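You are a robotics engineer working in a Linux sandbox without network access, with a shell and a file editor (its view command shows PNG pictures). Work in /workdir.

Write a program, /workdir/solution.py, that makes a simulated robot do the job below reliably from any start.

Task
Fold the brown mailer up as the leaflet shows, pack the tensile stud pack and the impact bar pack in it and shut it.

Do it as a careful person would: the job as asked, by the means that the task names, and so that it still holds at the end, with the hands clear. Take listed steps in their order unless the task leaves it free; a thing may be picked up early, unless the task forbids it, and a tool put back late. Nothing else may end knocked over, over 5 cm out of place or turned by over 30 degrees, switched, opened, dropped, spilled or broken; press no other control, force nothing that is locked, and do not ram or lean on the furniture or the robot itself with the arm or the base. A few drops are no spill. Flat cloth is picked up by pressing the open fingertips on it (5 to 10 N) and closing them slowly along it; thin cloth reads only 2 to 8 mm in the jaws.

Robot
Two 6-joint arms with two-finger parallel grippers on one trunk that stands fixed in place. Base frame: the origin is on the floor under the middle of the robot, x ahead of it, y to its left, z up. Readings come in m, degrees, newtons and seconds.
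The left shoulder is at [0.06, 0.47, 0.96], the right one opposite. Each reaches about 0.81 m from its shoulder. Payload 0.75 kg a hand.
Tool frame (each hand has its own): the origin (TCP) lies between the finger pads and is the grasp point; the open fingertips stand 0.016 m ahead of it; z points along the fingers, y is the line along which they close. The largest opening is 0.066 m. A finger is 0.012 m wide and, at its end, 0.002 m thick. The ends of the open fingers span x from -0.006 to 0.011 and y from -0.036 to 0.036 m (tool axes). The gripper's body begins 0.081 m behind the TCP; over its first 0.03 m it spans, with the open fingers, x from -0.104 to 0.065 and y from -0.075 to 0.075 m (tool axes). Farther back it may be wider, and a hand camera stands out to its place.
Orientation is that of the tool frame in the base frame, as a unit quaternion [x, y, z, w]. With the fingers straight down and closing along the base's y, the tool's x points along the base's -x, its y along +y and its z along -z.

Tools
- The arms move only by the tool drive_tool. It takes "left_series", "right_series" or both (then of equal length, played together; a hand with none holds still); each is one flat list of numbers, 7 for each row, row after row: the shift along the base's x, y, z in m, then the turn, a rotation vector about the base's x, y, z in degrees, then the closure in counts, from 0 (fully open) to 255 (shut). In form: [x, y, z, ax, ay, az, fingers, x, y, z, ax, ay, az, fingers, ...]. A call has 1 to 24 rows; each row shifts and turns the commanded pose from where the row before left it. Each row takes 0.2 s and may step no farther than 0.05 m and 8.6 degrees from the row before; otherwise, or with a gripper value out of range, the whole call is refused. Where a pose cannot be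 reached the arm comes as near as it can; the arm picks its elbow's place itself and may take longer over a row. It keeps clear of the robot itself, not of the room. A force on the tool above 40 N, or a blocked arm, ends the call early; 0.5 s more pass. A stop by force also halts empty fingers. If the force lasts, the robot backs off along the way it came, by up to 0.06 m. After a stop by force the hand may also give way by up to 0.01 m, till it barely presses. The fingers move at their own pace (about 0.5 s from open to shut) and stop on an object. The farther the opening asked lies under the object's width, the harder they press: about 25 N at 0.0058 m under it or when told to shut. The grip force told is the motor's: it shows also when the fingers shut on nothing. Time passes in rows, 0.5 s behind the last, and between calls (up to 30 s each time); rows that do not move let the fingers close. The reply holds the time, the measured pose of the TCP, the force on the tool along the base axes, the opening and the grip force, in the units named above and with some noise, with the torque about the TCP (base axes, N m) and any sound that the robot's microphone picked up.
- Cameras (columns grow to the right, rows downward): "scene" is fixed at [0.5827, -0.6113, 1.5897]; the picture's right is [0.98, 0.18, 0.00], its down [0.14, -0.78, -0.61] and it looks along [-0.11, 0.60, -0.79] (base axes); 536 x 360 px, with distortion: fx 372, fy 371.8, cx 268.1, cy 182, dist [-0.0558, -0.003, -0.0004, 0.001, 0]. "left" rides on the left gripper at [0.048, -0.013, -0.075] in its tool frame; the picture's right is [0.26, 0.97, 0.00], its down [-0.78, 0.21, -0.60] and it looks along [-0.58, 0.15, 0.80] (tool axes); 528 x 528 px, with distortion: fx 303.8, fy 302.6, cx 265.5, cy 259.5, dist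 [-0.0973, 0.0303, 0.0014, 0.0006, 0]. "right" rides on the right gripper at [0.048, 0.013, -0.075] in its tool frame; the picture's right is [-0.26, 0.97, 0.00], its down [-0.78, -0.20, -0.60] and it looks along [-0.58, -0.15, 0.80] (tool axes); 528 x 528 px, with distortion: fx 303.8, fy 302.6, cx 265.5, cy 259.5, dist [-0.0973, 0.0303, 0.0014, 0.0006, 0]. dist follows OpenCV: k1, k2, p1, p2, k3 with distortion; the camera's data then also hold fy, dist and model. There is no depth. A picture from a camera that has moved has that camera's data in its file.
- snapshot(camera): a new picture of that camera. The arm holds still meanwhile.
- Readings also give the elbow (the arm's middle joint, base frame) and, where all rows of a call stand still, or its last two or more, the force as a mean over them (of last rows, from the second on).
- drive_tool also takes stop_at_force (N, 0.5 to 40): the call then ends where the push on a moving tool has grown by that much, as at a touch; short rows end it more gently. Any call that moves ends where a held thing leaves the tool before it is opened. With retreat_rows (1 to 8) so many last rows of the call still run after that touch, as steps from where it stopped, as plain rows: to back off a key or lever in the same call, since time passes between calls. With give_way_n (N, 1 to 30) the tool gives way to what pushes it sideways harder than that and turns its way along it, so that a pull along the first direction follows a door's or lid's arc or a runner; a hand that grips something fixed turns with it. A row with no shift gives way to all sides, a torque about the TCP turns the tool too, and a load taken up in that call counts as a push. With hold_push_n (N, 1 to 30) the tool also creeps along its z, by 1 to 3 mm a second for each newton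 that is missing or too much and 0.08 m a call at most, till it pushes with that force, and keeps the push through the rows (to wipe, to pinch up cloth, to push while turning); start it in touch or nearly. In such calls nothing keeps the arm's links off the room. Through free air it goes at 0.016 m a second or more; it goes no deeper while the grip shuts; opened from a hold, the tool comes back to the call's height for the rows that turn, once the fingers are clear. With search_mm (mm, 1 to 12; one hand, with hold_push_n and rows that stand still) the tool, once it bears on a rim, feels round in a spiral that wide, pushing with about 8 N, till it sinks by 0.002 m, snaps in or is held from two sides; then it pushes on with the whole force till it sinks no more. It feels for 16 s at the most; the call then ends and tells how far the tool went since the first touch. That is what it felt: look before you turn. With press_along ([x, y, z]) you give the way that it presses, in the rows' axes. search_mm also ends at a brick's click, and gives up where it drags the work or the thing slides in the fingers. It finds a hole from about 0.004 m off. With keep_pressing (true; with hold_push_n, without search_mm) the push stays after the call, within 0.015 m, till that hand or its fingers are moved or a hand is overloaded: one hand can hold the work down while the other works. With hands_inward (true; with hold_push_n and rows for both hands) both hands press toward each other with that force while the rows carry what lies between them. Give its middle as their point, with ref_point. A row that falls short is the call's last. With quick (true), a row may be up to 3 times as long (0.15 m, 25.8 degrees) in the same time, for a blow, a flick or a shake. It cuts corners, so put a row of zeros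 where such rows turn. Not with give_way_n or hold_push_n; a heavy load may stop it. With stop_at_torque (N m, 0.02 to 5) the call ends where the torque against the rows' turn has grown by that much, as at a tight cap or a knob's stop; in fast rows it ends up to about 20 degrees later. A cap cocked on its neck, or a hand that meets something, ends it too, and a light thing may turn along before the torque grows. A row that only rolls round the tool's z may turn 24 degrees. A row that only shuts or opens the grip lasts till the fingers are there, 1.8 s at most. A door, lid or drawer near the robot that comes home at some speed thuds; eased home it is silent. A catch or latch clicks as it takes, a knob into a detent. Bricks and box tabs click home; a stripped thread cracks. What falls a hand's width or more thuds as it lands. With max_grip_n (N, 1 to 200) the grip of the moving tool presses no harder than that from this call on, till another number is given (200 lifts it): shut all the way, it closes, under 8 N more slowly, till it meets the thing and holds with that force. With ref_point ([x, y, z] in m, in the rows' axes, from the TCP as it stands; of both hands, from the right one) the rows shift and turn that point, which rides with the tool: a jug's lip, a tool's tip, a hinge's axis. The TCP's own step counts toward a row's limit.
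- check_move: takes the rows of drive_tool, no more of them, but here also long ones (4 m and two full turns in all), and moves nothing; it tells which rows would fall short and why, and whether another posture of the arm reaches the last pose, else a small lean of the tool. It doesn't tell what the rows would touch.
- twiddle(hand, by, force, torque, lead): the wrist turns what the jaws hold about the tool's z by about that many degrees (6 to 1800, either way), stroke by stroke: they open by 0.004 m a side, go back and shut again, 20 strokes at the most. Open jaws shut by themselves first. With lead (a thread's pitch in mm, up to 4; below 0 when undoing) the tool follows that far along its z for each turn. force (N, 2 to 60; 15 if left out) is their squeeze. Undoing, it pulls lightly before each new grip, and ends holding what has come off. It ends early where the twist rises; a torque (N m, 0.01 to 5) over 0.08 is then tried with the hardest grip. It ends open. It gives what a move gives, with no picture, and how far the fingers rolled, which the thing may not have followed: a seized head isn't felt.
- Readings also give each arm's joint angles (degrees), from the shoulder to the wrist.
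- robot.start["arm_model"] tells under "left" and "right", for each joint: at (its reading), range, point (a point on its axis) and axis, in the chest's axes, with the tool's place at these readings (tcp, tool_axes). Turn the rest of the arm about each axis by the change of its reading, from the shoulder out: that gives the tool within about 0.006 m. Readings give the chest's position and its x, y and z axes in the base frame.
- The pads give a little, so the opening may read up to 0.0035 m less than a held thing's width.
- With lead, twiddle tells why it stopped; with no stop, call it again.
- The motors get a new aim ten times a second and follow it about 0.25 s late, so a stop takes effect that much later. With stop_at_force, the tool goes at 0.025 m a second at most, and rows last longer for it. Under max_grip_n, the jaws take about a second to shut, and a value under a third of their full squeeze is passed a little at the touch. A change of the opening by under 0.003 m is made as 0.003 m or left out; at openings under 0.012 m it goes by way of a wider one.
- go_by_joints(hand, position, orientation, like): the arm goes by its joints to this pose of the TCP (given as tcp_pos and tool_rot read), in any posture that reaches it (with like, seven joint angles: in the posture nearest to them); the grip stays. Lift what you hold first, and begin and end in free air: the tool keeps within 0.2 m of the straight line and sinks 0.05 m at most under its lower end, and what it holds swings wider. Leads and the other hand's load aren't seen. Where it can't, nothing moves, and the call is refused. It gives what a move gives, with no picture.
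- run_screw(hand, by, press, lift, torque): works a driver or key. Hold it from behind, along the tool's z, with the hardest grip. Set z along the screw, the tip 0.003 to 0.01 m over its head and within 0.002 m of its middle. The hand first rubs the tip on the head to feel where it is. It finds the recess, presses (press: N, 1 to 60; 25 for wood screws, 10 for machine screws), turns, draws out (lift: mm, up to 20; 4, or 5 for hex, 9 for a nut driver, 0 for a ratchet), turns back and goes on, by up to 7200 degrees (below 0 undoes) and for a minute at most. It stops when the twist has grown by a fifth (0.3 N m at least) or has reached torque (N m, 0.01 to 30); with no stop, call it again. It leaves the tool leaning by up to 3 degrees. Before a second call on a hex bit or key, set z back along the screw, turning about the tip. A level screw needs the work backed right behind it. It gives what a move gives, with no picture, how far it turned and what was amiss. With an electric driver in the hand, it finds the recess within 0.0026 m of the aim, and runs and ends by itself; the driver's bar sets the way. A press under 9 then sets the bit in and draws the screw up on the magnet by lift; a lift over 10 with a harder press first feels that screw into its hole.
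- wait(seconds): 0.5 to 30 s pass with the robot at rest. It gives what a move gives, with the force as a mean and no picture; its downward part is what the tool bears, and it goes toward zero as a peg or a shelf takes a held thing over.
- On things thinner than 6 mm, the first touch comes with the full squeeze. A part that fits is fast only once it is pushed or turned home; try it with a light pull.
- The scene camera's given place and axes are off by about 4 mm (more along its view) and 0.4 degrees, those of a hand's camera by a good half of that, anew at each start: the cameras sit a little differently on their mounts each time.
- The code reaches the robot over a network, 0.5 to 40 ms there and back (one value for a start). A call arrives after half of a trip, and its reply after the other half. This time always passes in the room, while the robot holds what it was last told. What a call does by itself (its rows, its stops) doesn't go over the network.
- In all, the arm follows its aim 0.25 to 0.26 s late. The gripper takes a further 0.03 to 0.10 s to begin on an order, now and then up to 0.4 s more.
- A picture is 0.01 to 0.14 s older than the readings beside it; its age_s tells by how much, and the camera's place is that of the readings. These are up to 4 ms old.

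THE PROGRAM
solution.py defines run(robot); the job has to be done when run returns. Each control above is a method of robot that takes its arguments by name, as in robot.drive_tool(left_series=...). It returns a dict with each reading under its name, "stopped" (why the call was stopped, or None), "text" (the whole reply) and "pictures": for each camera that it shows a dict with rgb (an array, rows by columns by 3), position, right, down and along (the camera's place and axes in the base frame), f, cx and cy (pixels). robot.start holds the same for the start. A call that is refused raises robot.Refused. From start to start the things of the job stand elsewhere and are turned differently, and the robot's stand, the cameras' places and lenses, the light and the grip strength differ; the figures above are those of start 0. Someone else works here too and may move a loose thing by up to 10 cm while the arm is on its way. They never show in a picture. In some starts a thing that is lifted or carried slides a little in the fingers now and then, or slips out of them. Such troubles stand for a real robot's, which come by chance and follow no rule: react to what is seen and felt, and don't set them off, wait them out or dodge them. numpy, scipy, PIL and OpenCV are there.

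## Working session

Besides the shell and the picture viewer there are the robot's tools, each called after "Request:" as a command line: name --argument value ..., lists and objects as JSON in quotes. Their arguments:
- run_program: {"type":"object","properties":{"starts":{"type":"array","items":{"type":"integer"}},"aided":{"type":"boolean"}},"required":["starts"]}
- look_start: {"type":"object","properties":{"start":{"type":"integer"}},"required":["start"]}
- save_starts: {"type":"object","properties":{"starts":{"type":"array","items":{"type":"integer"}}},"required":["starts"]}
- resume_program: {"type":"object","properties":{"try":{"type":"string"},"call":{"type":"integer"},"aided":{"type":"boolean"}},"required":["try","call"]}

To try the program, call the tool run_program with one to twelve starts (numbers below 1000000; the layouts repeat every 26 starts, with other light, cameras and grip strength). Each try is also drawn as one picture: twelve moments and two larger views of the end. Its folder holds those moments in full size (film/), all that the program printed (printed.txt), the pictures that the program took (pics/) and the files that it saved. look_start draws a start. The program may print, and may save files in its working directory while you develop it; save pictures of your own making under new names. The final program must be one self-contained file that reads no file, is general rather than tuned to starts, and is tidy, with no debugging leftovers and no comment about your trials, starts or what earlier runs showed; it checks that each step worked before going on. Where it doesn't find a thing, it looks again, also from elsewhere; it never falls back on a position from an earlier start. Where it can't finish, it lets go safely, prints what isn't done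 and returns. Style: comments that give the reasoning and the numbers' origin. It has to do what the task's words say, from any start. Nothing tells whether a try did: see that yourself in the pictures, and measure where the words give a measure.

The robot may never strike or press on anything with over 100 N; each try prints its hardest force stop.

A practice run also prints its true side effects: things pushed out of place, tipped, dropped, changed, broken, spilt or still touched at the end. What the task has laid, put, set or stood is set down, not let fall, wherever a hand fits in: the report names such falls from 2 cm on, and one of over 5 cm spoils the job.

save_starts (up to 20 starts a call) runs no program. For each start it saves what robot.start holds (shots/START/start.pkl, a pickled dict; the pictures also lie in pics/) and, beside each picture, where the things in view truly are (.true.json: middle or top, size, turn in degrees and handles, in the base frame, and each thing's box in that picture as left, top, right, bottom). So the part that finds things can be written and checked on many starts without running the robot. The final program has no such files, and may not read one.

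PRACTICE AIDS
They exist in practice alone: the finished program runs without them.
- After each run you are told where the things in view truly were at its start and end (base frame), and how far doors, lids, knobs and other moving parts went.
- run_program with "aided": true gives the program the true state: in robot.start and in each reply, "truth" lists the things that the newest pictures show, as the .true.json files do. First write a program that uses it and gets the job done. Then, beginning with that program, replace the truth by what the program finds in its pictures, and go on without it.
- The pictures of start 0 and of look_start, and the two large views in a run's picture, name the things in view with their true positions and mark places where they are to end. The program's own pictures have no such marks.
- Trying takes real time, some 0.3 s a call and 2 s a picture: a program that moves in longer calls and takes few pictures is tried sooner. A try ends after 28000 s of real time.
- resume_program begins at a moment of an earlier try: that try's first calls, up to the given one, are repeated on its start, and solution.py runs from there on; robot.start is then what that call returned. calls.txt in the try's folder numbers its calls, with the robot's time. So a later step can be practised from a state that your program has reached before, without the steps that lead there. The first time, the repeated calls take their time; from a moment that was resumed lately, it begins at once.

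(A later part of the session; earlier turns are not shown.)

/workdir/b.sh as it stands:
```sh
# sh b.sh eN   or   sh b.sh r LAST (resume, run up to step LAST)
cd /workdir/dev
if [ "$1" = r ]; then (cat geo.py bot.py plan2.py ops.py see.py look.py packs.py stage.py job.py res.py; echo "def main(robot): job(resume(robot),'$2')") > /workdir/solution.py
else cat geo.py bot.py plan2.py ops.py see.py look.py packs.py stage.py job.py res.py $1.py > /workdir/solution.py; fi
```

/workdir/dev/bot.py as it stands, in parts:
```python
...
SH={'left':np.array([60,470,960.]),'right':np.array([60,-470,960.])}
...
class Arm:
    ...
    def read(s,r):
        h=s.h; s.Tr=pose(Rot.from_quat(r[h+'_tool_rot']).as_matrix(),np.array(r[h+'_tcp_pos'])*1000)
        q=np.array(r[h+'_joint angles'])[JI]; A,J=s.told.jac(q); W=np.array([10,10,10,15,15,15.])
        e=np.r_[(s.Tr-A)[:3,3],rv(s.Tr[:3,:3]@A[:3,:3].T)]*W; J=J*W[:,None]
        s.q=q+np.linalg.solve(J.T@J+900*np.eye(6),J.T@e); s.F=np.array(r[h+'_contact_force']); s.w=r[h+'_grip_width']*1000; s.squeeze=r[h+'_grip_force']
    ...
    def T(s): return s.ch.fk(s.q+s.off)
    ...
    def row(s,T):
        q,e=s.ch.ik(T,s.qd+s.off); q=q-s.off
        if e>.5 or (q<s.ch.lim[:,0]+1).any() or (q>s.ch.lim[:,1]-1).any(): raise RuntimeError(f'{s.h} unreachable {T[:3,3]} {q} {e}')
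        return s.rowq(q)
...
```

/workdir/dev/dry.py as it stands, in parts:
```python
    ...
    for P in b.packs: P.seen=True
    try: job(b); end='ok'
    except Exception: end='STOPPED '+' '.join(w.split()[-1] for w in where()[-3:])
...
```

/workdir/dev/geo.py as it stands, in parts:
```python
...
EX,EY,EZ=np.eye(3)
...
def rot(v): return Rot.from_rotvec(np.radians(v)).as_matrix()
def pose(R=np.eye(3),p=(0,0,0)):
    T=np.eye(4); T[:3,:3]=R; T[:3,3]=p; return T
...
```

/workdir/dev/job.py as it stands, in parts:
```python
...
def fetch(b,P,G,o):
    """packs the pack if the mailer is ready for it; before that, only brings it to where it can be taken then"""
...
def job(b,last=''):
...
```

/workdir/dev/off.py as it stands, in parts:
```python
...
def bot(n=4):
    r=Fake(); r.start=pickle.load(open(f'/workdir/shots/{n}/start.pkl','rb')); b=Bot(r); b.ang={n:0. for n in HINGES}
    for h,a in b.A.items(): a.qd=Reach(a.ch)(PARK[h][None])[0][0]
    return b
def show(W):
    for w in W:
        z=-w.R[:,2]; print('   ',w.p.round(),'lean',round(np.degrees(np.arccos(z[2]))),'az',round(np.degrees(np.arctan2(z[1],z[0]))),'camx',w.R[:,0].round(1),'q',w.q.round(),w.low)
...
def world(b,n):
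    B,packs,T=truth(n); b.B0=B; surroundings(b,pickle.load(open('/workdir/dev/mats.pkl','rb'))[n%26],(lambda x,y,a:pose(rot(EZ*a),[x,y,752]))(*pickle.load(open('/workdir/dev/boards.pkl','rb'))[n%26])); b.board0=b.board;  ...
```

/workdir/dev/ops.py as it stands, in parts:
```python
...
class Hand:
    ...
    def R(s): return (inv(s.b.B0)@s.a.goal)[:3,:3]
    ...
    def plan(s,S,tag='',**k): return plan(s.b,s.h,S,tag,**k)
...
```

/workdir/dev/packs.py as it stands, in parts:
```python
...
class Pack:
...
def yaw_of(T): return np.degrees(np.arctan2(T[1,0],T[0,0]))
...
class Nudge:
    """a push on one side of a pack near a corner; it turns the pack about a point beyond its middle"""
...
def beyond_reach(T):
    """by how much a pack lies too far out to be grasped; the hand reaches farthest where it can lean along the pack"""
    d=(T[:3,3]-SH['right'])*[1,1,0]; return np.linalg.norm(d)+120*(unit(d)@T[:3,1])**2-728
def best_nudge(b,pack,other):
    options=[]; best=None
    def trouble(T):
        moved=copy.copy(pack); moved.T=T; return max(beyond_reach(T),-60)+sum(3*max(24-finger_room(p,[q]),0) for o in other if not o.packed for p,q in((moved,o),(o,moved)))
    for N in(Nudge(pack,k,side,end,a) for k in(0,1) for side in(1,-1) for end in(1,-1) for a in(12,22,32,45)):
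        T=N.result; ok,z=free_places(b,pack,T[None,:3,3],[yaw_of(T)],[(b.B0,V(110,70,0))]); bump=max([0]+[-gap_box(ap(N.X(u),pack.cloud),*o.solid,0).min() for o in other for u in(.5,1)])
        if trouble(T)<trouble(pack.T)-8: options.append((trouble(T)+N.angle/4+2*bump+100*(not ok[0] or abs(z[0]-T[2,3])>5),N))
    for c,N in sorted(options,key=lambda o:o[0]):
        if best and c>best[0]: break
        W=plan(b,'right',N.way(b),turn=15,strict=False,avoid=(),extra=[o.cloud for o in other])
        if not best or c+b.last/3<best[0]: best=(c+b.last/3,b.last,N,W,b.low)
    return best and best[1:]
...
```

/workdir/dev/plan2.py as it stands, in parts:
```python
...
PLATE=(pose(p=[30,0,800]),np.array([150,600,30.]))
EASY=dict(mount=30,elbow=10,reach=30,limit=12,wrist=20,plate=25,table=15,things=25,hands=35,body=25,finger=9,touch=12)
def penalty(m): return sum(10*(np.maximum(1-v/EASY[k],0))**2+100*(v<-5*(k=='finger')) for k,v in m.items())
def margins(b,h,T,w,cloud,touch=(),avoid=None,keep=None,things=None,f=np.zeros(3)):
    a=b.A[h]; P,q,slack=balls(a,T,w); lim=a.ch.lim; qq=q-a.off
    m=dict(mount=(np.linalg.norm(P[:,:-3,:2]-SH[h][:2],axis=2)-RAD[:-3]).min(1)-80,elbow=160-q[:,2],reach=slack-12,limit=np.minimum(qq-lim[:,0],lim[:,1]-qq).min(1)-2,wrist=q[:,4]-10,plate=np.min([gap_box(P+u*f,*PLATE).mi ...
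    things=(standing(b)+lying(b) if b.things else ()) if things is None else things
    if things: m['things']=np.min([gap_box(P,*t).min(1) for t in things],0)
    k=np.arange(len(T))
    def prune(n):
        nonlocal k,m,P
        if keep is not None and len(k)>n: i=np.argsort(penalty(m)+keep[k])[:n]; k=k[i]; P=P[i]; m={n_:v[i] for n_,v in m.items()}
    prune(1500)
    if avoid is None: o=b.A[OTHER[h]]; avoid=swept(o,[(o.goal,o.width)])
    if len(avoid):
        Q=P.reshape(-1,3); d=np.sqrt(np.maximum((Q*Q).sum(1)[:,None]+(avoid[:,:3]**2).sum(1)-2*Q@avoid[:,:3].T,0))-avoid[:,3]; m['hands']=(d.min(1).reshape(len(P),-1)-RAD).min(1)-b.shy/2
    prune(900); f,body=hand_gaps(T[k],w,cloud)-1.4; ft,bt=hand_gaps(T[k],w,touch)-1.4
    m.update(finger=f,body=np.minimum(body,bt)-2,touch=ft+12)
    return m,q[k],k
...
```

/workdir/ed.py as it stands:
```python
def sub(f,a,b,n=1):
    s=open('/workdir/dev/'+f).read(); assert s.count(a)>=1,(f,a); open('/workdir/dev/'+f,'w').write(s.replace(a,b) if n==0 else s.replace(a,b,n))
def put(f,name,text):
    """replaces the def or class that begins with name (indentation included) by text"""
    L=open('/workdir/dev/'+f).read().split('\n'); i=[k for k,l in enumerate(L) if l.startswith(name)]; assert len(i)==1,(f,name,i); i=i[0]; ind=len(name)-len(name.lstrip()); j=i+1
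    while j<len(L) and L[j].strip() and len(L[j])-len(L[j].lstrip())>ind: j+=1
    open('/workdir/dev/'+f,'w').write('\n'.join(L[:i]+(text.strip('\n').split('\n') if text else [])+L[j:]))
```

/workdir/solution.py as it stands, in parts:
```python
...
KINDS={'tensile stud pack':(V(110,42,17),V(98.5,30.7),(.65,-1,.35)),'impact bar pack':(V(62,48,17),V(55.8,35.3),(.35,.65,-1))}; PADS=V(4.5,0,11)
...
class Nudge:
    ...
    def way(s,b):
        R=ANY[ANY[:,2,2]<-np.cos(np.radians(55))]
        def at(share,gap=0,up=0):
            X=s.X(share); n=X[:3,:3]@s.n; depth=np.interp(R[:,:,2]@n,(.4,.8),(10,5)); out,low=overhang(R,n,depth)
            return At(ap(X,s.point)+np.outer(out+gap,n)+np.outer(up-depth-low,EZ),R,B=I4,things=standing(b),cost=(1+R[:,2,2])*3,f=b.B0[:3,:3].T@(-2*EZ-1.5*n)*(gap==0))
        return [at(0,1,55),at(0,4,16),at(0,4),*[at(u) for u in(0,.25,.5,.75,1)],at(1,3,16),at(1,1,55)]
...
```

```bash
cd /workdir && export OMP_NUM_THREADS=1 && cat > /tmp/g.py <<'E'
exec(open('/workdir/dev/off.py').read())
n=25; b=bot(n); B,packs,T=world(b,n)
b.packs=[Pack(k,pose(rot(EZ*T[k]['yaw']),p)) for k,p in zip(KINDS,packs)]
for P in b.packs: P.seen=True
P=b.packs[1]; print(P.T[:3,3],yaw_of(P.T),beyond_reach(P.T), b.R.ch.lim)
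for N in(Nudge(P,k,side,end,a) for k in(0,1) for side in(1,-1) for end in(1,-1) for a in(12,22,32,45)):
    if beyond_reach(N.result)<beyond_reach(P.T)-8:
        W=plan(b,'right',N.way(b),turn=15,strict=False,avoid=()); print(N.point.round(),N.n.round(1),N.angle,round(beyond_reach(N.result)),round(b.last),b.low)
        if b.last<200: show(W)
E
python /tmp/g.py
```

```text
[640. -70. 756.] 135.0 92.64040153670896 [[-175.  175.]
 [-104.   70.]
 [   2.  178.]
 [-175.  175.]
 [-105.  126.]
 [-175.  175.]]
[609. -57. 764.] [-0.7  0.7  0. ] 12 84 10 {}
    [602. -50. 812.] lean 36 az -135 camx [ 0.9 -0.1  0.4] q [  36.   53.   57.    9.   34. -150.] {}
    [600. -48. 773.] lean 36 az -135 camx [ 0.9 -0.1  0.4] q [  37.   57.   58.   10.   30. -150.] {}
    [600. -48. 757.] lean 36 az -135 camx [ 0.9 -0.1  0.4] q [  37.   59.   57.   10.   28. -151.] {}
    [603. -51. 757.] lean 36 az -135 camx [ 0.9 -0.1  0.4] q [  36.   59.   57.   11.   28. -152.] {}
    [606. -58. 757.] lean 36 az -135 camx [ 0.9 -0.1  0.4] q [  36.   59.   58.   12.   28. -153.] {}
    [611. -64. 757.] lean 36 az -135 camx [ 0.9 -0.1  0.4] q [  35.   59.   58.   13.   28. -154.] {}
    [615. -70. 757.] lean 36 az -135 camx [ 0.9 -0.1  0.4] q [  34.   59.   58.   13.   29. -156.] {}
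    [620. -75. 757.] lean 36 az -135 camx [ 0.9 -0.1  0.4] q [  33.   59.   57.   14.   29. -157.] {}
    [617. -74. 773.] lean 36 az -135 camx [ 0.9 -0.1  0.4] q [  34.   57.   58.   13.   30. -156.] {}
    [619. -75. 812.] lean 36 az -135 camx [ 0.9 -0.1  0.4] q [  33.   53.   57.   12.   34. -155.] {}
[609. -57. 764.] [-0.7  0.7  0. ] 22 73 11 {}
    [604. -53. 812.] lean 36 az -150 camx [0.8 0.2 0.6] q [  39.   53.   57.  -10.   34. -149.] {}
    [602. -50. 773.] lean 36 az -150 camx [0.8 0.2 0.6] q [  40.   57.   58.  -11.   30. -147.] {}
    [602. -50. 757.] lean 36 az -150 camx [0.8 0.2 0.6] q [  40.   59.   57.  -12.   28. -147.] {}
    [605. -53. 757.] lean 36 az -150 camx [0.8 0.2 0.6] q [  39.   59.   57.  -11.   28. -147.] {}
    [612. -64. 757.] lean 36 az -150 camx [0.8 0.2 0.6] q [  38.   59.   58.  -10.   28. -150.] {}
    [620. -75. 757.] lean 36 az -150 camx [0.8 0.2 0.6] q [  37.   59.   58.   -8.   28. -152.] {}
    [629. -84. 757.] lean 36 az -150 camx [0.8 0.2 0.6] q [  35.   59.   57.   -7.   28. -155.] {}
    [639. -93. 757.] lean 36 az -150 camx [0.8 0.2 0.6] q [  34.   60.   55.   -5.   29. -158.] {}
    [636. -92. 773.] lean 36 az -150 camx [0.8 0.2 0.6] q [  34.   58.   56.   -5.   30. -157.] {}
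    [638. -93. 812.] lean 36 az -150 camx [0.8 0.2 0.6] q [  34.   54.   56.   -4.   34. -158.] {}
[609. -57. 764.] [-0.7  0.7  0. ] 32 64 16 {'limit': 5}
    [604. -53. 812.] lean 36 az -150 camx [0.8 0.2 0.6] q [  39.   53.   57.  -10.   34. -149.] {}
    [602. -50. 773.] lean 36 az -150 camx [0.8 0.2 0.6] q [  40.   57.   58.  -11.   30. -147.] {}
    [602. -50. 757.] lean 36 az -150 camx [0.8 0.2 0.6] q [  40.   59.   57.  -12.   28. -147.] {}
    [605. -53. 757.] lean 36 az -150 camx [0.8 0.2 0.6] q [  39.   59.   57.  -11.   28. -147.] {}
    [615. -69. 757.] lean 36 az -150 camx [0.8 0.2 0.6] q [  37.   59.   58.   -9.   28. -151.] {}
    [628. -84. 757.] lean 36 az -150 camx [0.8 0.2 0.6] q [  35.   59.   57.   -7.   28. -155.] {}
    [643. -96. 757.] lean 36 az -150 camx [0.8 0.2 0.6] q [  33.   61.   54.   -4.   29. -159.] {}
    [ 659. -106.  757.] lean 36 az -150 camx [0.8 0.2 0.6] q [  32.   63.   50.   -2.   31. -162.] {'limit': 5}
    [ 656. -106.  773.] lean 36 az -150 camx [0.8 0.2 0.6] q [  32.   60.   52.   -2.   32. -162.] {}
    [ 658. -106.  812.] lean 36 az -150 camx [0.8 0.2 0.6] q [  32.   57.   51.   -2.   37. -162.] {}
[609. -57. 764.] [-0.7  0.7  0. ] 45 57 29 {'limit': 4, 'wrist': 9}
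    [604. -53. 812.] lean 36 az -150 camx [0.8 0.2 0.6] q [  39.   53.   57.  -10.   34. -149.] {}
    [602. -50. 773.] lean 36 az -150 camx [0.8 0.2 0.6] q [  40.   57.   58.  -11.   30. -147.] {}
    [602. -50. 757.] lean 36 az -150 camx [0.8 0.2 0.6] q [  40.   59.   57.  -12.   28. -147.] {}
    [605. -53. 757.] lean 36 az -150 camx [0.8 0.2 0.6] q [  39.   59.   57.  -11.   28. -147.] {}
    [620. -75. 757.] lean 36 az -150 camx [0.8 0.2 0.6] q [  36.   59.   58.   -8.   28. -152.] {}
    [640. -94. 757.] lean 36 az -150 camx [0.8 0.2 0.6] q [  34.   60.   55.   -5.   29. -158.] {}
    [ 663. -108.  757.] lean 36 az -150 camx [0.8 0.2 0.6] q [  31.   63.   49.   -1.   32. -163.] {'limit': 5}
    [ 688. -118.  758.] lean 45 az -154 camx [0.7 0.1 0.7] q [  30.   64.   52.  -10.   19. -157.] {'limit': 4, 'wrist': 9}
    [ 685. -118.  774.] lean 45 az -154 camx [0.7 0.1 0.7] q [  31.   61.   54.  -10.   20. -156.] {'limit': 7, 'wrist': 10}
    [ 687. -118.  813.] lean 45 az -154 camx [0.7 0.1 0.7] q [  30.   57.   54.   -8.   24. -158.] {}
[627. -39. 764.] [-0.7  0.7  0. ] 32 84 64 {'limit': 2}
    [622. -34. 813.] lean 45 az -154 camx [ 0.8 -0.4  0.5] q [  41.   57.   55.  -26.   26. -105.] {}
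    [620. -31. 774.] lean 45 az -154 camx [ 0.8 -0.4  0.5] q [  42.   61.   55.  -30.   23. -100.] {'limit': 7}
    [620. -31. 758.] lean 45 az -154 camx [ 0.8 -0.4  0.5] q [ 42.  63.  54. -31.  22. -98.] {'limit': 5}
    [623. -34. 758.] lean 45 az -154 camx [ 0.8 -0.4  0.5] q [ 41.  63.  54. -31.  22. -99.] {'limit': 5}
    [638. -44. 758.] lean 45 az -154 camx [ 0.8 -0.4  0.5] q [  40.   64.   51.  -26.   23. -105.] {'limit': 4}
    [652. -56. 758.] lean 45 az -154 camx [ 0.8 -0.4  0.5] q [  38.   65.   49.  -22.   23. -110.] {'limit': 3}
    [665. -70. 758.] lean 45 az -154 camx [ 0.8 -0.4  0.5] q [  36.   66.   48.  -19.   23. -115.] {'limit': 2}
    [675. -85. 758.] lean 45 az -154 camx [ 0.8 -0.4  0.5] q [  34.   66.   48.  -16.   22. -119.] {'limit': 2}
    [675. -82. 774.] lean 45 az -154 camx [ 0.8 -0.4  0.5] q [  34.   64.   48.  -15.   24. -119.] {'limit': 4}
    [675. -84. 813.] lean 45 az -154 camx [ 0.8 -0.4  0.5] q [  34.   60.   49.  -13.   27. -122.] {}
[627. -39. 764.] [-0.7  0.7  0. ] 45 58 65 {'limit': 2, 'wrist': 11}
    [622. -34. 813.] lean 45 az -154 camx [ 0.8 -0.4  0.5] q [  41.   57.   55.  -26.   26. -105.] {}
    [620. -31. 774.] lean 45 az -154 camx [ 0.8 -0.4  0.5] q [  42.   61.   55.  -30.   23. -100.] {'limit': 7}
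    [620. -31. 758.] lean 45 az -154 camx [ 0.8 -0.4  0.5] q [ 42.  63.  54. -31.  22. -98.] {'limit': 5}
    [623. -34. 758.] lean 45 az -154 camx [ 0.8 -0.4  0.5] q [ 41.  63.  54. -31.  22. -99.] {'limit': 5}
    [644. -49. 758.] lean 45 az -154 camx [ 0.8 -0.4  0.5] q [  39.   65.   50.  -25.   23. -107.] {'limit': 3}
    [663. -67. 758.] lean 45 az -154 camx [ 0.8 -0.4  0.5] q [  36.   66.   48.  -20.   23. -114.] {'limit': 2}
    [677. -88. 758.] lean 45 az -154 camx [ 0.8 -0.4  0.5] q [  34.   66.   48.  -15.   22. -120.] {'limit': 2}
    [ 688. -106.  758.] lean 45 az -154 camx [ 0.8 -0.4  0.5] q [  32.   65.   49.  -12.   21. -124.] {'limit': 3, 'wrist': 11}
    [ 688. -103.  774.] lean 45 az -154 camx [ 0.8 -0.4  0.5] q [  32.   64.   48.  -11.   23. -125.] {'limit': 4}
    [ 688. -105.  813.] lean 45 az -154 camx [ 0.8 -0.4  0.5] q [  32.   59.   50.  -10.   26. -126.] {}
[ 653. -101.  764.] [ 0.7 -0.7 -0. ] 32 81 19 {'limit': 6}
    [ 658. -106.  813.] lean 45 az -129 camx [0.3 0.6 0.7] q [ 26.  55.  58.  38.  30. 119.] {}
    [ 660. -108.  774.] lean 45 az -129 camx [0.3 0.6 0.7] q [ 25.  60.  57.  42.  28. 114.] {}
    [ 660. -108.  758.] lean 45 az -129 camx [0.3 0.6 0.7] q [ 25.  62.  56.  44.  27. 112.] {'limit': 6}
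    [ 657. -106.  758.] lean 45 az -129 camx [0.3 0.6 0.7] q [ 26.  62.  57.  44.  26. 112.] {'limit': 6}
    [641. -95. 757.] lean 36 az -135 camx [0.4 0.7 0.6] q [ 30.  61.  53.  17.  32. 138.] {'limit': 7}
    [627. -82. 757.] lean 36 az -135 camx [0.4 0.7 0.6] q [ 32.  60.  56.  16.  30. 141.] {}
    [614. -67. 757.] lean 36 az -135 camx [0.4 0.7 0.6] q [ 34.  59.  57.  14.  29. 144.] {}
    [604. -51. 757.] lean 36 az -135 camx [0.4 0.7 0.6] q [ 36.  59.  57.  11.  29. 147.] {}
    [605. -54. 773.] lean 36 az -135 camx [0.4 0.7 0.6] q [ 35.  57.  58.  11.  30. 147.] {}
    [604. -52. 812.] lean 36 az -135 camx [0.4 0.7 0.6] q [ 36.  54.  57.  10.  34. 149.] {}
[ 653. -101.  764.] [ 0.7 -0.7 -0. ] 45 68 21 {'limit': 6}
    [ 658. -106.  813.] lean 45 az -129 camx [0.3 0.6 0.7] q [ 26.  55.  58.  38.  30. 119.] {}
    [ 660. -108.  774.] lean 45 az -129 camx [0.3 0.6 0.7] q [ 25.  60.  57.  42.  28. 114.] {}
    [ 660. -108.  758.] lean 45 az -129 camx [0.3 0.6 0.7] q [ 25.  62.  56.  44.  27. 112.] {'limit': 6}
    [ 657. -106.  758.] lean 45 az -129 camx [0.3 0.6 0.7] q [ 26.  62.  57.  44.  26. 112.] {'limit': 6}
    [635. -90. 757.] lean 36 az -135 camx [0.4 0.7 0.6] q [ 31.  60.  55.  16.  31. 139.] {}
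    [616. -70. 757.] lean 36 az -135 camx [0.4 0.7 0.6] q [ 33.  59.  57.  14.  29. 143.] {}
    [602. -48. 757.] lean 36 az -135 camx [0.4 0.7 0.6] q [ 36.  59.  57.  11.  29. 148.] {}
    [592. -22. 757.] lean 36 az -135 camx [0.4 0.7 0.6] q [ 39.  61.  53.   7.  30. 154.] {'limit': 7}
    [592. -25. 773.] lean 36 az -135 camx [0.4 0.7 0.6] q [ 39.  59.  54.   7.  31. 154.] {}
    [592. -23. 812.] lean 36 az -135 camx [0.4 0.7 0.6] q [ 39.  56.  53.   6.  36. 155.] {}
[671. -83. 764.] [ 0.7 -0.7 -0. ] 12 75 83 {'limit': 2, 'wrist': 12}
    [677. -89. 813.] lean 45 az -141 camx [0.1 0.8 0.6] q [ 30.  59.  50.  14.  27. 124.] {}
    [680. -91. 774.] lean 45 az -141 camx [0.1 0.8 0.6] q [ 29.  64.  48.  17.  24. 122.] {'limit': 4}
    [680. -91. 758.] lean 45 az -141 camx [0.1 0.8 0.6] q [ 29.  66.  48.  17.  23. 121.] {'limit': 2}
    [677. -88. 758.] lean 45 az -141 camx [0.1 0.8 0.6] q [ 30.  66.  48.  17.  22. 121.] {'limit': 2}
    [673. -82. 758.] lean 45 az -141 camx [0.1 0.8 0.6] q [ 30.  66.  48.  16.  22. 123.] {'limit': 2}
    [671. -77. 758.] lean 45 az -141 camx [0.1 0.8 0.6] q [ 31.  66.  48.  15.  22. 124.] {'limit': 2, 'wrist': 12}
    [668. -72. 758.] lean 45 az -141 camx [0.1 0.8 0.6] q [ 31.  66.  48.  14.  22. 126.] {'limit': 2, 'wrist': 12}
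    [665. -68. 758.] lean 45 az -141 camx [0.1 0.8 0.6] q [ 32.  66.  48.  13.  22. 127.] {'limit': 2, 'wrist': 12}
    [668. -69. 774.] lean 45 az -141 camx [0.1 0.8 0.6] q [ 32.  64.  48.  12.  23. 127.] {'limit': 4}
    [666. -68. 813.] lean 45 az -141 camx [0.1 0.8 0.6] q [ 32.  60.  49.  11.  27. 129.] {}
[671. -83. 764.] [ 0.7 -0.7 -0. ] 22 53 82 {'reach': 17, 'limit': 2, 'wrist': 11}
    [679. -91. 813.] lean 45 az -141 camx [-0.1  0.9  0.4] q [ 29.  60.  49.  14.  27. 109.] {}
    [681. -93. 774.] lean 45 az -141 camx [-0.1  0.9  0.4] q [ 29.  64.  48.  17.  24. 106.] {'limit': 4}
    [681. -93. 758.] lean 45 az -141 camx [-0.1  0.9  0.4] q [ 29.  66.  47.  18.  23. 105.] {'reach': 17, 'limit': 2}
    [678. -90. 758.] lean 45 az -141 camx [-0.1  0.9  0.4] q [ 29.  66.  48.  17.  23. 106.] {'limit': 2}
    [672. -79. 758.] lean 45 az -141 camx [-0.1  0.9  0.4] q [ 31.  66.  48.  15.  22. 109.] {'limit': 2}
    [665. -68. 758.] lean 45 az -141 camx [-0.1  0.9  0.4] q [ 32.  66.  48.  13.  22. 112.] {'limit': 2, 'wrist': 12}
    [656. -58. 758.] lean 45 az -141 camx [-0.1  0.9  0.4] q [ 33.  65.  49.  11.  21. 115.] {'limit': 3, 'wrist': 11}
    [649. -50. 758.] lean 45 az -141 camx [-0.1  0.9  0.4] q [ 34.  65.  50.   9.  21. 117.] {'limit': 3, 'wrist': 11}
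    [652. -52. 774.] lean 45 az -141 camx [-0.1  0.9  0.4] q [ 34.  63.  50.   9.  22. 117.] {'limit': 5}
    [650. -51. 813.] lean 45 az -141 camx [-0.1  0.9  0.4] q [ 34.  59.  51.   7.  26. 119.] {}
[671. -83. 764.] [ 0.7 -0.7 -0. ] 32 26 77 {'reach': 17, 'limit': 2, 'wrist': 11}
    [679. -91. 813.] lean 45 az -141 camx [-0.1  0.9  0.4] q [ 29.  60.  49.  14.  27. 109.] {}
    [681. -93. 774.] lean 45 az -141 camx [-0.1  0.9  0.4] q [ 29.  64.  48.  17.  24. 106.] {'limit': 4}
    [681. -93. 758.] lean 45 az -141 camx [-0.1  0.9  0.4] q [ 29.  66.  47.  18.  23. 105.] {'reach': 17, 'limit': 2}
    [678. -90. 758.] lean 45 az -141 camx [-0.1  0.9  0.4] q [ 29.  66.  48.  17.  23. 106.] {'limit': 2}
    [669. -74. 758.] lean 45 az -141 camx [-0.1  0.9  0.4] q [ 31.  66.  48.  14.  22. 110.] {'limit': 2}
    [657. -59. 758.] lean 45 az -141 camx [-0.1  0.9  0.4] q [ 33.  65.  49.  11.  21. 114.] {'limit': 3, 'wrist': 11}
    [647. -48. 758.] lean 45 az -154 camx [-0.1  0.9  0.3] q [ 38.  65.  49. -22.  23. 145.] {'limit': 3}
    [633. -37. 759.] lean 45 az -154 camx [-0.1  0.9  0.3] q [ 40.  64.  51. -26.  23. 150.] {'limit': 4}
    [636. -37. 775.] lean 45 az -154 camx [-0.1  0.9  0.3] q [ 40.  63.  51. -24.  24. 148.] {'limit': 5}
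    [634. -37. 814.] lean 45 az -154 camx [-0.1  0.9  0.3] q [ 40.  58.  52. -22.  27. 145.] {}
[671. -83. 764.] [ 0.7 -0.7 -0. ] 45 -16 69 {'reach': 17, 'limit': 2, 'wrist': 12}
    [682. -93. 812.] lean 45 az -154 camx [-0.1  0.9  0.3] q [ 32.  60.  49. -10.  27. 129.] {}
    [684. -95. 773.] lean 45 az -154 camx [-0.1  0.9  0.3] q [ 32.  64.  48. -11.  23. 130.] {'limit': 4}
    [684. -95. 757.] lean 45 az -154 camx [-0.1  0.9  0.3] q [ 32.  66.  47. -12.  22. 131.] {'reach': 18, 'limit': 2}
    [681. -93. 757.] lean 45 az -154 camx [-0.1  0.9  0.3] q [ 32.  66.  48. -13.  22. 132.] {'limit': 2}
    [668. -70. 757.] lean 45 az -154 camx [-0.1  0.9  0.3] q [ 35.  66.  47. -17.  23. 138.] {'reach': 17, 'limit': 2}
    [649. -50. 758.] lean 45 az -154 camx [-0.1  0.9  0.3] q [ 38.  65.  49. -22.  23. 144.] {'limit': 3}
    [630. -34. 759.] lean 45 az -154 camx [-0.1  0.9  0.3] q [ 40.  64.  52. -27.  23. 151.] {'limit': 4}
    [607. -22. 760.] lean 45 az -154 camx [-0.1  0.9  0.3] q [ 43.  61.  56. -33.  22. 159.] {'limit': 7, 'wrist': 12}
    [610. -22. 776.] lean 45 az -154 camx [-0.1  0.9  0.3] q [ 42.  60.  56. -31.  23. 156.] {}
    [608. -22. 815.] lean 45 az -154 camx [-0.1  0.9  0.3] q [ 43.  55.  57. -27.  26. 153.] {}
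[ 637. -101.  764.] [-0.7 -0.7  0. ] 32 83 57 {'limit': 1, 'wrist': 5}
    [ 634. -105.  812.] lean 36 az -135 camx [-0.1  0.9  0.4] q [ 29.  53.  58.  16.  35. 109.] {}
    [ 632. -107.  773.] lean 36 az -135 camx [-0.1  0.9  0.4] q [ 29.  56.  60.  19.  30. 106.] {}
    [ 632. -107.  757.] lean 36 az -135 camx [-0.1  0.9  0.4] q [ 29.  58.  59.  19.  29. 105.] {}
    [ 634. -104.  757.] lean 36 az -135 camx [-0.1  0.9  0.4] q [ 29.  59.  58.  19.  30. 106.] {}
    [646. -96. 758.] lean 45 az -129 camx [-0.1  0.8  0.6] q [27. 61. 59. 44. 25. 82.] {}
    [657. -87. 758.] lean 45 az -129 camx [-0.1  0.8  0.6] q [27. 64. 52. 39. 27. 88.] {'limit': 4}
    [666. -77. 758.] lean 45 az -141 camx [-0.1  0.9  0.4] q [ 31.  65.  50.  15.  21. 109.] {'limit': 3, 'wrist': 11}
    [674. -64. 758.] lean 54 az -135 camx [-0.2  0.8  0.6] q [30. 67. 51. 54. 15. 72.] {'limit': 1, 'wrist': 5}
    [673. -67. 774.] lean 54 az -135 camx [-0.2  0.8  0.6] q [29. 64. 53. 53. 16. 73.] {'limit': 4, 'wrist': 6}
    [674. -65. 813.] lean 54 az -135 camx [-0.2  0.8  0.6] q [29. 60. 54. 44. 18. 83.] {'wrist': 8}
[ 637. -101.  764.] [-0.7 -0.7  0. ] 45 70 200 {'reach': 8, 'limit': -4, 'wrist': 3}
[643. -39. 764.] [ 0.7  0.7 -0. ] 12 63 214 {'reach': 13, 'limit': 0, 'wrist': 3}
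[643. -39. 764.] [ 0.7  0.7 -0. ] 22 33 196 {'reach': 12, 'limit': 0, 'wrist': 4}
    [655. -27. 819.] lean 54 az -135 camx [-0.4 -0.4 -0.8] q [ 34.  61.  49.  29.  18. -34.] {'limit': 7, 'wrist': 8}
    [657. -25. 780.] lean 54 az -135 camx [-0.4 -0.4 -0.8] q [ 34.  66.  46.  33.  16. -38.] {'reach': 16, 'limit': 2, 'wrist': 6}
    [657. -25. 764.] lean 54 az -135 camx [-0.4 -0.4 -0.8] q [ 34.  68.  45.  35.  15. -40.] {'reach': 15, 'limit': 0, 'wrist': 5}
    [654. -28. 764.] lean 54 az -135 camx [-0.4 -0.4 -0.8] q [ 34.  67.  48.  38.  14. -43.] {'limit': 1, 'wrist': 4}
    [644. -33. 762.] lean 45 az -141 camx [-0.5 -0.5 -0.7] q [ 36.  67.  44.   4.  24. -11.] {'reach': 12, 'limit': 1}
    [636. -38. 762.] lean 45 az -141 camx [-0.5 -0.5 -0.7] q [ 36.  64.  50.   4.  21. -12.] {'limit': 4, 'wrist': 11}
    [629. -43. 762.] lean 45 az -129 camx [-0.5 -0.5 -0.7] q [ 33.  63.  51.  31.  25. -35.] {'limit': 5}
    [621. -49. 762.] lean 45 az -129 camx [-0.5 -0.5 -0.7] q [ 33.  61.  56.  34.  23. -39.] {'limit': 7}
    [622. -46. 778.] lean 45 az -129 camx [-0.5 -0.5 -0.7] q [ 33.  60.  55.  32.  25. -36.] {}
    [622. -48. 817.] lean 45 az -129 camx [-0.5 -0.5 -0.7] q [ 33.  55.  56.  28.  28. -32.] {}
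[643. -39. 764.] [ 0.7  0.7 -0. ] 32 1 186 {'reach': 15, 'limit': 0, 'wrist': 4}
    [655. -27. 819.] lean 54 az -135 camx [-0.4 -0.4 -0.8] q [ 34.  61.  49.  29.  18. -34.] {'limit': 7, 'wrist': 8}
    [657. -25. 780.] lean 54 az -135 camx [-0.4 -0.4 -0.8] q [ 34.  66.  46.  33.  16. -38.] {'reach': 16, 'limit': 2, 'wrist': 6}
    [657. -25. 764.] lean 54 az -135 camx [-0.4 -0.4 -0.8] q [ 34.  68.  45.  35.  15. -40.] {'reach': 15, 'limit': 0, 'wrist': 5}
    [654. -28. 764.] lean 54 az -135 camx [-0.4 -0.4 -0.8] q [ 34.  67.  48.  38.  14. -43.] {'limit': 1, 'wrist': 4}
    [642. -33. 764.] lean 54 az -124 camx [-0.3 -0.5 -0.8] q [ 31.  66.  50.  59.  24. -76.] {'limit': 2}
    [628. -43. 762.] lean 45 az -129 camx [-0.3 -0.6 -0.7] q [ 33.  63.  52.  31.  25. -51.] {'limit': 5}
    [618. -54. 762.] lean 45 az -129 camx [-0.3 -0.6 -0.7] q [ 33.  60.  59.  37.  22. -57.] {}
    [609. -65. 759.] lean 36 az -135 camx [-0.4 -0.7 -0.6] q [ 35.  59.  56.  12.  30. -34.] {}
    [609. -62. 775.] lean 36 az -135 camx [-0.4 -0.7 -0.6] q [ 35.  58.  55.  11.  32. -33.] {}
    [609. -64. 814.] lean 36 az -135 camx [-0.4 -0.7 -0.6] q [ 35.  54.  55.  10.  36. -32.] {}
[643. -39. 764.] [ 0.7  0.7 -0. ] 45 -39 178 {'reach': 15, 'limit': 0, 'wrist': 4}
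    [655. -27. 819.] lean 54 az -135 camx [-0.4 -0.4 -0.8] q [ 34.  61.  49.  29.  18. -34.] {'limit': 7, 'wrist': 8}
    [657. -25. 780.] lean 54 az -135 camx [-0.4 -0.4 -0.8] q [ 34.  66.  46.  33.  16. -38.] {'reach': 16, 'limit': 2, 'wrist': 6}
    [657. -25. 764.] lean 54 az -135 camx [-0.4 -0.4 -0.8] q [ 34.  68.  45.  35.  15. -40.] {'reach': 15, 'limit': 0, 'wrist': 5}
    [654. -28. 764.] lean 54 az -135 camx [-0.4 -0.4 -0.8] q [ 34.  67.  48.  38.  14. -43.] {'limit': 1, 'wrist': 4}
    [635. -38. 762.] lean 45 az -141 camx [-0.5 -0.5 -0.7] q [ 36.  64.  50.   4.  21. -12.] {'limit': 4, 'wrist': 11}
    [621. -49. 762.] lean 45 az -129 camx [-0.5 -0.5 -0.7] q [ 33.  61.  56.  35.  23. -39.] {}
    [607. -66. 759.] lean 36 az -135 camx [-0.6 -0.6 -0.6] q [ 35.  59.  56.  12.  30. -19.] {}
    [597. -83. 758.] lean 36 az -135 camx [-0.6 -0.6 -0.6] q [ 34.  55.  64.  15.  26. -23.] {}
    [597. -80. 774.] lean 36 az -135 camx [-0.6 -0.6 -0.6] q [ 34.  54.  64.  14.  28. -22.] {}
    [597. -82. 813.] lean 36 az -135 camx [-0.6 -0.6 -0.6] q [ 34.  49.  64.  13.  32. -20.] {}
[671. -67. 764.] [ 0.7  0.7 -0. ] 12 80 460 {'reach': 6, 'limit': -3, 'wrist': 2}
[671. -67. 764.] [ 0.7  0.7 -0. ] 22 62 430 {'reach': 6, 'limit': -3, 'wrist': 6}
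[671. -67. 764.] [ 0.7  0.7 -0. ] 32 38 416 {'reach': 6, 'limit': -3, 'wrist': 7}
[671. -67. 764.] [ 0.7  0.7 -0. ] 45 -2 405 {'reach': 6, 'limit': -3, 'wrist': 6}
```

```bash
cd /workdir && export OMP_NUM_THREADS=1 && python - <<'E'
exec(open('/workdir/ed.py').read())
sub('packs.py',"        if not best or c+b.last/3<best[0]: best=(c+b.last/3,b.last,N,W,b.low)","        c+=b.last/3+60*(b.last>100)\n        if not best or c<best[0]: best=(c,b.last,N,W,b.low)")
sub('dry.py',"    try: job(b); end='ok'","    try: job(b,os.environ.get('LAST','')); end='ok'")
E
cat > /tmp/g.py <<'E'
exec(open('/workdir/dev/dry.py').read().replace("try: job(b,os.environ.get('LAST',''))","try: [fetch(b,P,G,o) for P,G,o in sorted([(b.packs[0],pose(p=[0,-5,10]),b.packs[1]),(b.packs[1],pose(rot(EZ*90),[30,-19,10]),b.packs[0])],key=lambda t:np.linalg.norm(t[0].T[:3,3]-SH['right']))]"))
E
(timeout 500 python /tmp/g.py 25 51 77 103 3 29 > /tmp/a1.txt 2>&1 &) ; timeout 500 python /tmp/g.py 129 155 181 11 37 22 48; sleep 10; cat /tmp/a1.txt
```

```text
129 ok 2 aside-t16 in-t28 nudge-i68 aside-i3 in-i7
155 ok 2 aside-t15 in-t29 nudge-i73 aside-i4 in-i7
181 ok 2 aside-t13 in-t29 nudge-i67 aside-i3 in-i7
11 ok 2 aside-i26 in-i7 nudge-t69 aside-t3 in-t28
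37 ok 2 in-i43 nudge-t88 in-t29
22 ok 3 in-i12 nudge-t52 nudge-t48 aside-t56 in-t32
48 ok 2 in-i13 nudge-t84 in-t28
25 STOPPED fetch need 13 aside-t21 in-t31 nudge-i12 nudge-i67 in-i1545
51 ok 2 aside-t14 in-t29 nudge-i70 aside-i3 in-i7
```

```bash
cd /workdir && sleep 20; cat /tmp/a1.txt; cat /tmp/dry/25.txt
```

```text
25 STOPPED fetch need 13 aside-t21 in-t31 nudge-i12 nudge-i67 in-i1545
51 ok 2 aside-t14 in-t29 nudge-i70 aside-i3 in-i7
77 STOPPED fetch need 13 aside-t19 in-t29 nudge-i11 nudge-i66 in-i1529
103 STOPPED fetch need 18 aside-t25 in-t33 nudge-i12 aside-t1 nudge-i69 in-i1521
3 ok 2 aside-t16 in-t29 nudge-i62 aside-i4 in-i7
29 ok 3 aside-t13 in-t29 nudge-i56 aside-i2 in-i5
move aside tensile stud pack 21 {'reach': 4, 'limit': 4} [ 620. -260.  746.] 0
move in tensile stud pack 31 {'finger': 4, 'body': 2} [373.  51. 751.] -85
move nudge impact bar pack 12 {} [679. -95. 756.] 157
move nudge impact bar pack 67 {'limit': 1, 'wrist': 10} [684. -80. 756.] 169
move in impact bar pack 1545 {'reach': -35, 'limit': -14, 'finger': -14, 'body': -16} [362.  19. 751.] 5
```

```bash
cd /workdir && export OMP_NUM_THREADS=1 && python - <<'E'
exec(open('/workdir/ed.py').read())
sub('packs.py',"c+=b.last/3+60*(b.last>100)","c+=b.last/3+25*(b.last>100)")
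sub('packs.py',"return max(beyond_reach(T),-60)+sum(","return max(beyond_reach(T),-60)+2*max(np.linalg.norm((T[:3,3]-SH['right'])[:2])-700,0)+sum(")
sub('plan2.py',"np.minimum(qq-lim[:,0],lim[:,1]-qq).min(1)-2,","np.minimum(qq-lim[:,0],lim[:,1]-qq).min(1)-1,")
sub('plan2.py',"limit=12,","limit=13,")
sub('bot.py',"(q<s.ch.lim[:,0]+1).any() or (q>s.ch.lim[:,1]-1).any()","(q<s.ch.lim[:,0]).any() or (q>s.ch.lim[:,1]).any()")
E
(timeout 500 python /tmp/g.py 25 51 77 103 3 29 207 233 > /tmp/a1.txt 2>&1 &) ; timeout 500 python /tmp/g.py 129 155 181 11 37 22 48 24 50 8 16; sleep 15; cat /tmp/a1.txt
```

```text
129 ok 2 aside-t15 in-t28 nudge-i63 aside-i3 in-i7
155 ok 2 aside-t15 in-t29 nudge-i68 aside-i4 in-i7
181 ok 2 aside-t12 in-t29 nudge-i61 aside-i3 in-i7
11 ok 2 aside-i25 in-i7 nudge-t64 aside-t3 in-t28
37 ok 2 in-i43 nudge-t83 in-t29
22 ok 3 in-i12 nudge-t48 nudge-t45 aside-t52 in-t31
48 ok 3 in-i13 nudge-t68 nudge-t74 in-t28
24 ok 2 aside-i8 in-i7 nudge-t45 aside-t4 in-t30
50 ok 2 aside-i5 in-i3 nudge-t36 aside-t3 in-t28
8 ok 1 in-t28 nudge-i29 in-i29
16 ok 3 aside-t1 in-t29 nudge-i17 aside-i1 in-i7
25 ok 2 aside-t20 in-t30 nudge-i75 aside-i4 in-i8
51 ok 2 aside-t14 in-t29 nudge-i65 aside-i3 in-i7
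77 ok 2 aside-t18 in-t30 nudge-i72 aside-i4 in-i8
103 ok 3 aside-t23 in-t32 nudge-i80 aside-i14 in-i12
3 ok 2 aside-t15 in-t29 nudge-i52 aside-i3 in-i7
29 ok 2 aside-t13 in-t29 nudge-i52 aside-i2 in-i5
207 ok 5 aside-t22 in-t29 nudge-i82 aside-i66 in-i7
233 STOPPED fetch need 5 aside-t36 in-t30 in-i2081
```

```bash
cd /workdir && mkdir -p old/dev7 && cp dev/*.py old/dev7/ && sh b.sh e50 && python -c "import ast;ast.parse(open('solution.py').read())"
```

```text
(no output)
```

Request:
run_program --starts '[148,154,155,146,143,133,134,135,152,141,137,139]' --aided true

```text
start 148: the program ran to its end; ended at 1865 s after 969 calls; force stops 0; side effects: sp board was pushed out of place; picture: runs/109_start148/film.png
truly, at the start (base frame, m): brown mailer middle [0.246, 0.156, 0.741], turned -45.0 degrees; tensile stud pack middle [0.561, -0.071, 0.756], turned -127.0 degrees; brown mailer inside top [0.249, 0.159, 0.743], turned -45.0 degrees; impact bar pack middle [0.484, -0.013, 0.756], turned -127.0 degrees; mailer leaflet middle [0.574, 0.489, 0.873], turned -33.0 degrees; brown mailer tuck flap middle [0.434, 0.345, 0.741], turned to -0.0 degrees (shut 90.0, open 0.0); brown mailer lid middle [0.373, 0.284, 0.741], turned to -0.0 degrees (shut 90.0, open 0.0); brown mailer right front ear middle [0.27, 0.006, 0.741], turned to -0.0 degrees (shut 90.0, open 0.0); brown mailer left lid wing middle [0.297, 0.362, 0.741], turned to 0.0 degrees (shut 90.0, open 0.0); brown mailer right wall top middle [0.36, 0.043, 0.741], turned to 0.0 degrees (shut 90.0, open 0.0); brown mailer right inner wall middle [0.383, 0.02, 0.741], turned to 0.0 degrees (shut 90.0, open 0.0); brown mailer right outer wall middle [0.337, 0.066, 0.741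], turned to 0.0 degrees (shut 90.0, open 0.0); brown mailer right lid wing middle [0.451, 0.208, 0.741], turned to 0.0 degrees (shut 90.0, open 0.0); brown mailer front wall middle [0.182, 0.091, 0.741], turned to 0.0 degrees (shut 90.0, open 0.0); brown mailer back wall middle [0.31, 0.221, 0.741], turned to -0.0 degrees (shut 90.0, open 0.0); brown mailer left back ear middle [0.223, 0.306, 0.741], turned to 0.0 degrees (shut 90.0, open 0.0)
truly, at the end (base frame, m): brown mailer middle [0.345, 0.054, 0.741], turned -82.0 degrees; impact bar pack middle [0.331, 0.021, 0.751], turned -172.0 degrees; brown mailer right wall top middle [0.359, -0.04, 0.801], turned to 81.7 degrees (shut 90.0, open 0.0); brown mailer right lid wing middle [0.353, -0.033, 0.802], turned to 88.3 degrees (shut 90.0, open 0.0); brown mailer left wall top middle [0.331, 0.148, 0.801], turned to 80.4 degrees (shut 90.0, open 0.0); brown mailer left lid wing middle [0.328, 0.14, 0.802], turned to 88.3 degrees (shut 90.0, open 0.0); brown mailer right outer wall middle [0.359, -0.043, 0.771], turned to 89.6 degrees (shut 90.0, open 0.0); brown mailer right inner wall middle [0.358, -0.036, 0.772], turned to 97.5 degrees (shut 90.0, open 0.0); brown mailer left outer wall middle [0.331, 0.152, 0.771], turned to 89.6 degrees (shut 90.0, open 0.0); brown mailer left inner wall middle [0.332, 0.145, 0.773], turned to 98.8 degrees (shut 90.0, open 0.0); brown mailer tuck flap middle [0.291, 0.046, 0.818], turned to 102.9 degrees (shut 90.0, open 0.0); brown mailer lid middle [0.349, 0.055, 0.822], turned to 67.6 degrees (shut 90.0, open 0.0); brown mailer front wall middle [0.284, 0.045, 0.771], turned to 89.5 degrees (shut 90.0, open 0.0); brown mailer back wall middle [0.405, 0.063, 0.771],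 turned to 91.3 degrees (shut 90.0, open 0.0); mailer leaflet middle [0.574, 0.489, 0.873], turned -33.0 degrees; dispatch board middle [0.585, -0.063, 0.744], turned -132.0 degrees
truly, parts that move: brown mailer tuck flap turns from 90 (shut) to 0 (open) degrees: -0 at the start, -0 to 125.5 on the way, 102.9 at the end; brown mailer lid turns from 90 (shut) to 0 (open) degrees: -0 at the start, -39.8 to 70.5 on the way, 67.6 at the end; brown mailer right front ear turns from 90 (shut) to 0 (open) degrees: -0 at the start, -23.8 to 148.8 on the way, 89.5 at the end; brown mailer left lid wing turns from 90 (shut) to 0 (open) degrees: 0 at the start, -31.2 to 88.4 on the way, 88.3 at the end; brown mailer right wall top turns from 90 (shut) to 0 (open) degrees: 0 at the start, 0 to 98.2 on the way, 81.7 at the end; brown mailer right inner wall turns from 90 (shut) to 0 (open) degrees: 0 at the start, 0 to 101.8 on the way, 97.5 at the end; brown mailer right outer wall turns from 90 (shut) to 0 (open) degrees: 0 at the start, -2.5 to 90 on the way, 89.6 at the end; brown mailer right lid wing turns from 90 (shut) to 0 (open) degrees: 0 at the start, -2.1 to 91.4 on the way, 88.3 at the end

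start 154: the program ran to its end; ended at 1521 s after 782 calls; force stops 0; side effects: sp studs on the floor; sp studs was dropped, not set down; picture: runs/109_start154/film.png
truly, at the start (base frame, m): brown mailer middle [0.301, 0.231, 0.741], turned -28.0 degrees; tensile stud pack middle [0.555, 0.028, 0.756], turned -26.0 degrees; brown mailer inside top [0.303, 0.234, 0.743], turned -28.0 degrees; impact bar pack middle [0.512, -0.058, 0.756], turned -26.0 degrees; brown mailer back wall middle [0.344, 0.311, 0.741], turned to -0.0 degrees (shut 90.0, open 0.0); brown mailer lid middle [0.386, 0.39, 0.741], turned to -0.0 degrees (shut 90.0, open 0.0); brown mailer left back ear middle [0.235, 0.367, 0.741], turned to 0.0 degrees (shut 90.0, open 0.0); brown mailer left lid wing middle [0.291, 0.442, 0.741], turned to 0.0 degrees (shut 90.0, open 0.0); brown mailer tuck flap middle [0.426, 0.466, 0.741], turned to -0.0 degrees (shut 90.0, open 0.0); brown mailer left outer wall middle [0.188, 0.291, 0.741], turned to 0.0 degrees (shut 90.0, open 0.0); brown mailer right lid wing middle [0.483, 0.34, 0.741], turned to 0.0 degrees (shut 90.0, open 0.0); brown mailer right back ear middle [0.451, 0.253, 0.741], turned to 0.0 degrees (shut 90.0, open 0.0); brown mailer left wall top middle [0.159, 0.306, 0.741], turned to 0.0 degrees (shut 90.0, open 0.0); brown mailer left inner wall middle [0.131, 0.322, 0.741], turned to 0.0 degrees (shut 90.0, open 0.0); brown mailer right outer wall middle [0.414, 0.171, 0.741], turned to 0.0 degrees (shut 90.0, open 0.0); brown mailer front wall middle [0.259, 0.151, 0.741], turned to 0.0 degrees (shut 90.0, open 0.0)
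truly, at the end (base frame, m): brown mailer middle [0.363, 0.058, 0.741], turned -83.0 degrees; tensile stud pack middle [0.187, -0.84, 0.008], turned -78.0 degrees; brown mailer inside top [0.367, 0.059, 0.743], turned -83.0 degrees; impact bar pack middle [0.571, -0.177, 0.748], turned -18.0 degrees; brown mailer left lid wing middle [0.436, 0.176, 0.857], turned to -8.0 degrees (shut 90.0, open 0.0); brown mailer right lid wing middle [0.458, -0.041, 0.858], turned to 1.0 degrees (shut 90.0, open 0.0); brown mailer right wall top middle [0.374, -0.036, 0.801], turned to 80.3 degrees (shut 90.0, open 0.0); brown mailer left wall top middle [0.352, 0.153, 0.801], turned to 80.5 degrees (shut 90.0, open 0.0); brown mailer tuck flap middle [0.474, 0.071, 0.938], turned to -0.3 degrees (shut 90.0, open 0.0); brown mailer left outer wall middle [0.352, 0.156, 0.771], turned to 89.6 degrees (shut 90.0, open 0.0); brown mailer right outer wall middle [0.375, -0.04, 0.771], turned to 89.6 degrees (shut 90.0, open 0.0); brown mailer left inner wall middle [0.353, 0.149, 0.773], turned to 98.7 degrees (shut 90.0, open 0.0); brown mailer right inner wall middle [0.374, -0.033, 0.773], turned to 98.9 degrees (shut 90.0, open 0.0); brown mailer left back ear middle [0.387, 0.157, 0.77], turned to 89.5 degrees (shut 90.0, open 0.0); brown mailer right front ear middle [0.34, -0.04, 0.77], turned to 89.5 degrees (shut 90.0, open 0.0); brown mailer left front ear middle [0.318, 0.149, 0.77], turned to 89.5 degrees (shut 90.0, open 0.0)
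truly, parts that move: brown mailer back wall turns from 90 (shut) to 0 (open) degrees: -0 at the start, -0 to 147.4 on the way, 89.5 at the end; brown mailer lid turns from 90 (shut) to 0 (open) degrees: -0 at the start, -40.4 to 12.6 on the way, -19.2 at the end; brown mailer left back ear turns from 90 (shut) to 0 (open) degrees: 0 at the start, -29.5 to 153 on the way, 89.5 at the end; brown mailer left lid wing turns from 90 (shut) to 0 (open) degrees: 0 at the start, -20.3 to 7.7 on the way, -8 at the end; brown mailer tuck flap turns from 90 (shut) to 0 (open) degrees: -0 at the start, -0.6 to 0.6 on the way, -0.3 at the end; brown mailer left outer wall turns from 90 (shut) to 0 (open) degrees: 0 at the start, 0 to 90.4 on the way, 89.6 at the end; brown mailer right lid wing turns from 90 (shut) to 0 (open) degrees: 0 at the start, 0 to 1.1 on the way, 1 at the end; brown mailer right back ear turns from 90 (shut) to 0 (open) degrees: 0 at the start, -29.5 to 151.6 on the way, 89.5 at the end

start 155: the program ran to its end; ended at 1366 s after 727 calls; force stops 0; side effects: none; picture: runs/109_start155/film.png
truly, at the start (base frame, m): brown mailer middle [0.38, 0.102, 0.741], turned -56.0 degrees; tensile stud pack middle [0.572, -0.138, 0.756], turned 135.0 degrees; brown mailer inside top [0.383, 0.104, 0.743], turned -56.0 degrees; impact bar pack middle [0.64, -0.07, 0.756], turned 135.0 degrees; brown mailer left back ear middle [0.386, 0.254, 0.741], turned to 0.0 degrees (shut 90.0, open 0.0); brown mailer left outer wall middle [0.308, 0.208, 0.741], turned to 0.0 degrees (shut 90.0, open 0.0); brown mailer back wall middle [0.456, 0.153, 0.741], turned to -0.0 degrees (shut 90.0, open 0.0); brown mailer left wall top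 middle [0.29, 0.236, 0.741], turned to 0.0 degrees (shut 90.0, open 0.0); brown mailer left inner wall middle [0.272, 0.262, 0.741], turned to 0.0 degrees (shut 90.0, open 0.0); brown mailer left lid wing middle [0.47, 0.294, 0.741], turned to 0.0 degrees (shut 90.0, open 0.0); brown mailer left front ear middle [0.237, 0.154, 0.741], turned to -0.0 degrees (shut 90.0, open 0.0); brown mailer front wall middle [0.304, 0.052, 0.741], turned to 0.0 degrees (shut 90.0, open 0.0); brown mailer lid middle [0.53, 0.203, 0.741], turned to -0.0 degrees (shut 90.0, open 0.0); brown mailer right back ear middle [0.522, 0.051, 0.741], turned to 0.0 degrees (shut 90.0, open 0.0); brown mailer right outer wall middle [0.451, -0.004, 0.741], turned to 0.0 degrees (shut 90.0, open 0.0); brown mailer right lid wing middle [0.591, 0.113, 0.741], turned to 0.0 degrees (shut 90.0, open 0.0)
truly, at the end (base frame, m): brown mailer middle [0.39, 0.06, 0.741], turned -86.0 degrees; tensile stud pack middle [0.632, -0.233, 0.748], turned -141.0 degrees; brown mailer inside top [0.394, 0.061, 0.743], turned -86.0 degrees; impact bar pack middle [0.548, -0.141, 0.756], turned -96.0 degrees; brown mailer right lid wing middle [0.483, -0.042, 0.858], turned to 1.0 degrees (shut 90.0, open 0.0); brown mailer left lid wing middle [0.466, 0.175, 0.858], turned to 1.2 degrees (shut 90.0, open 0.0); brown mailer right wall top middle [0.398, -0.035, 0.801], turned to 80.9 degrees (shut 90.0, open 0.0); brown mailer left wall top middle [0.383, 0.155, 0.801], turned to 80.7 degrees (shut 90.0, open 0.0); brown mailer right outer wall middle [0.398, -0.038, 0.771], turned to 89.6 degrees (shut 90.0, open 0.0); brown mailer right back ear middle [0.432, -0.032, 0.77], turned to 89.5 degrees (shut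 90.0, open 0.0); brown mailer right inner wall middle [0.397, -0.031, 0.773], turned to 98.3 degrees (shut 90.0, open 0.0); brown mailer tuck flap middle [0.506, 0.069, 0.936], turned to 0.5 degrees (shut 90.0, open 0.0); brown mailer right front ear middle [0.363, -0.037, 0.77], turned to 89.5 degrees (shut 90.0, open 0.0); brown mailer left outer wall middle [0.383, 0.159, 0.771], turned to 89.6 degrees (shut 90.0, open 0.0); brown mailer lid middle [0.475, 0.067, 0.856], turned to -20.6 degrees (shut 90.0, open 0.0); brown mailer left inner wall middle [0.383, 0.151, 0.773], turned to 98.5 degrees (shut 90.0, open 0.0)
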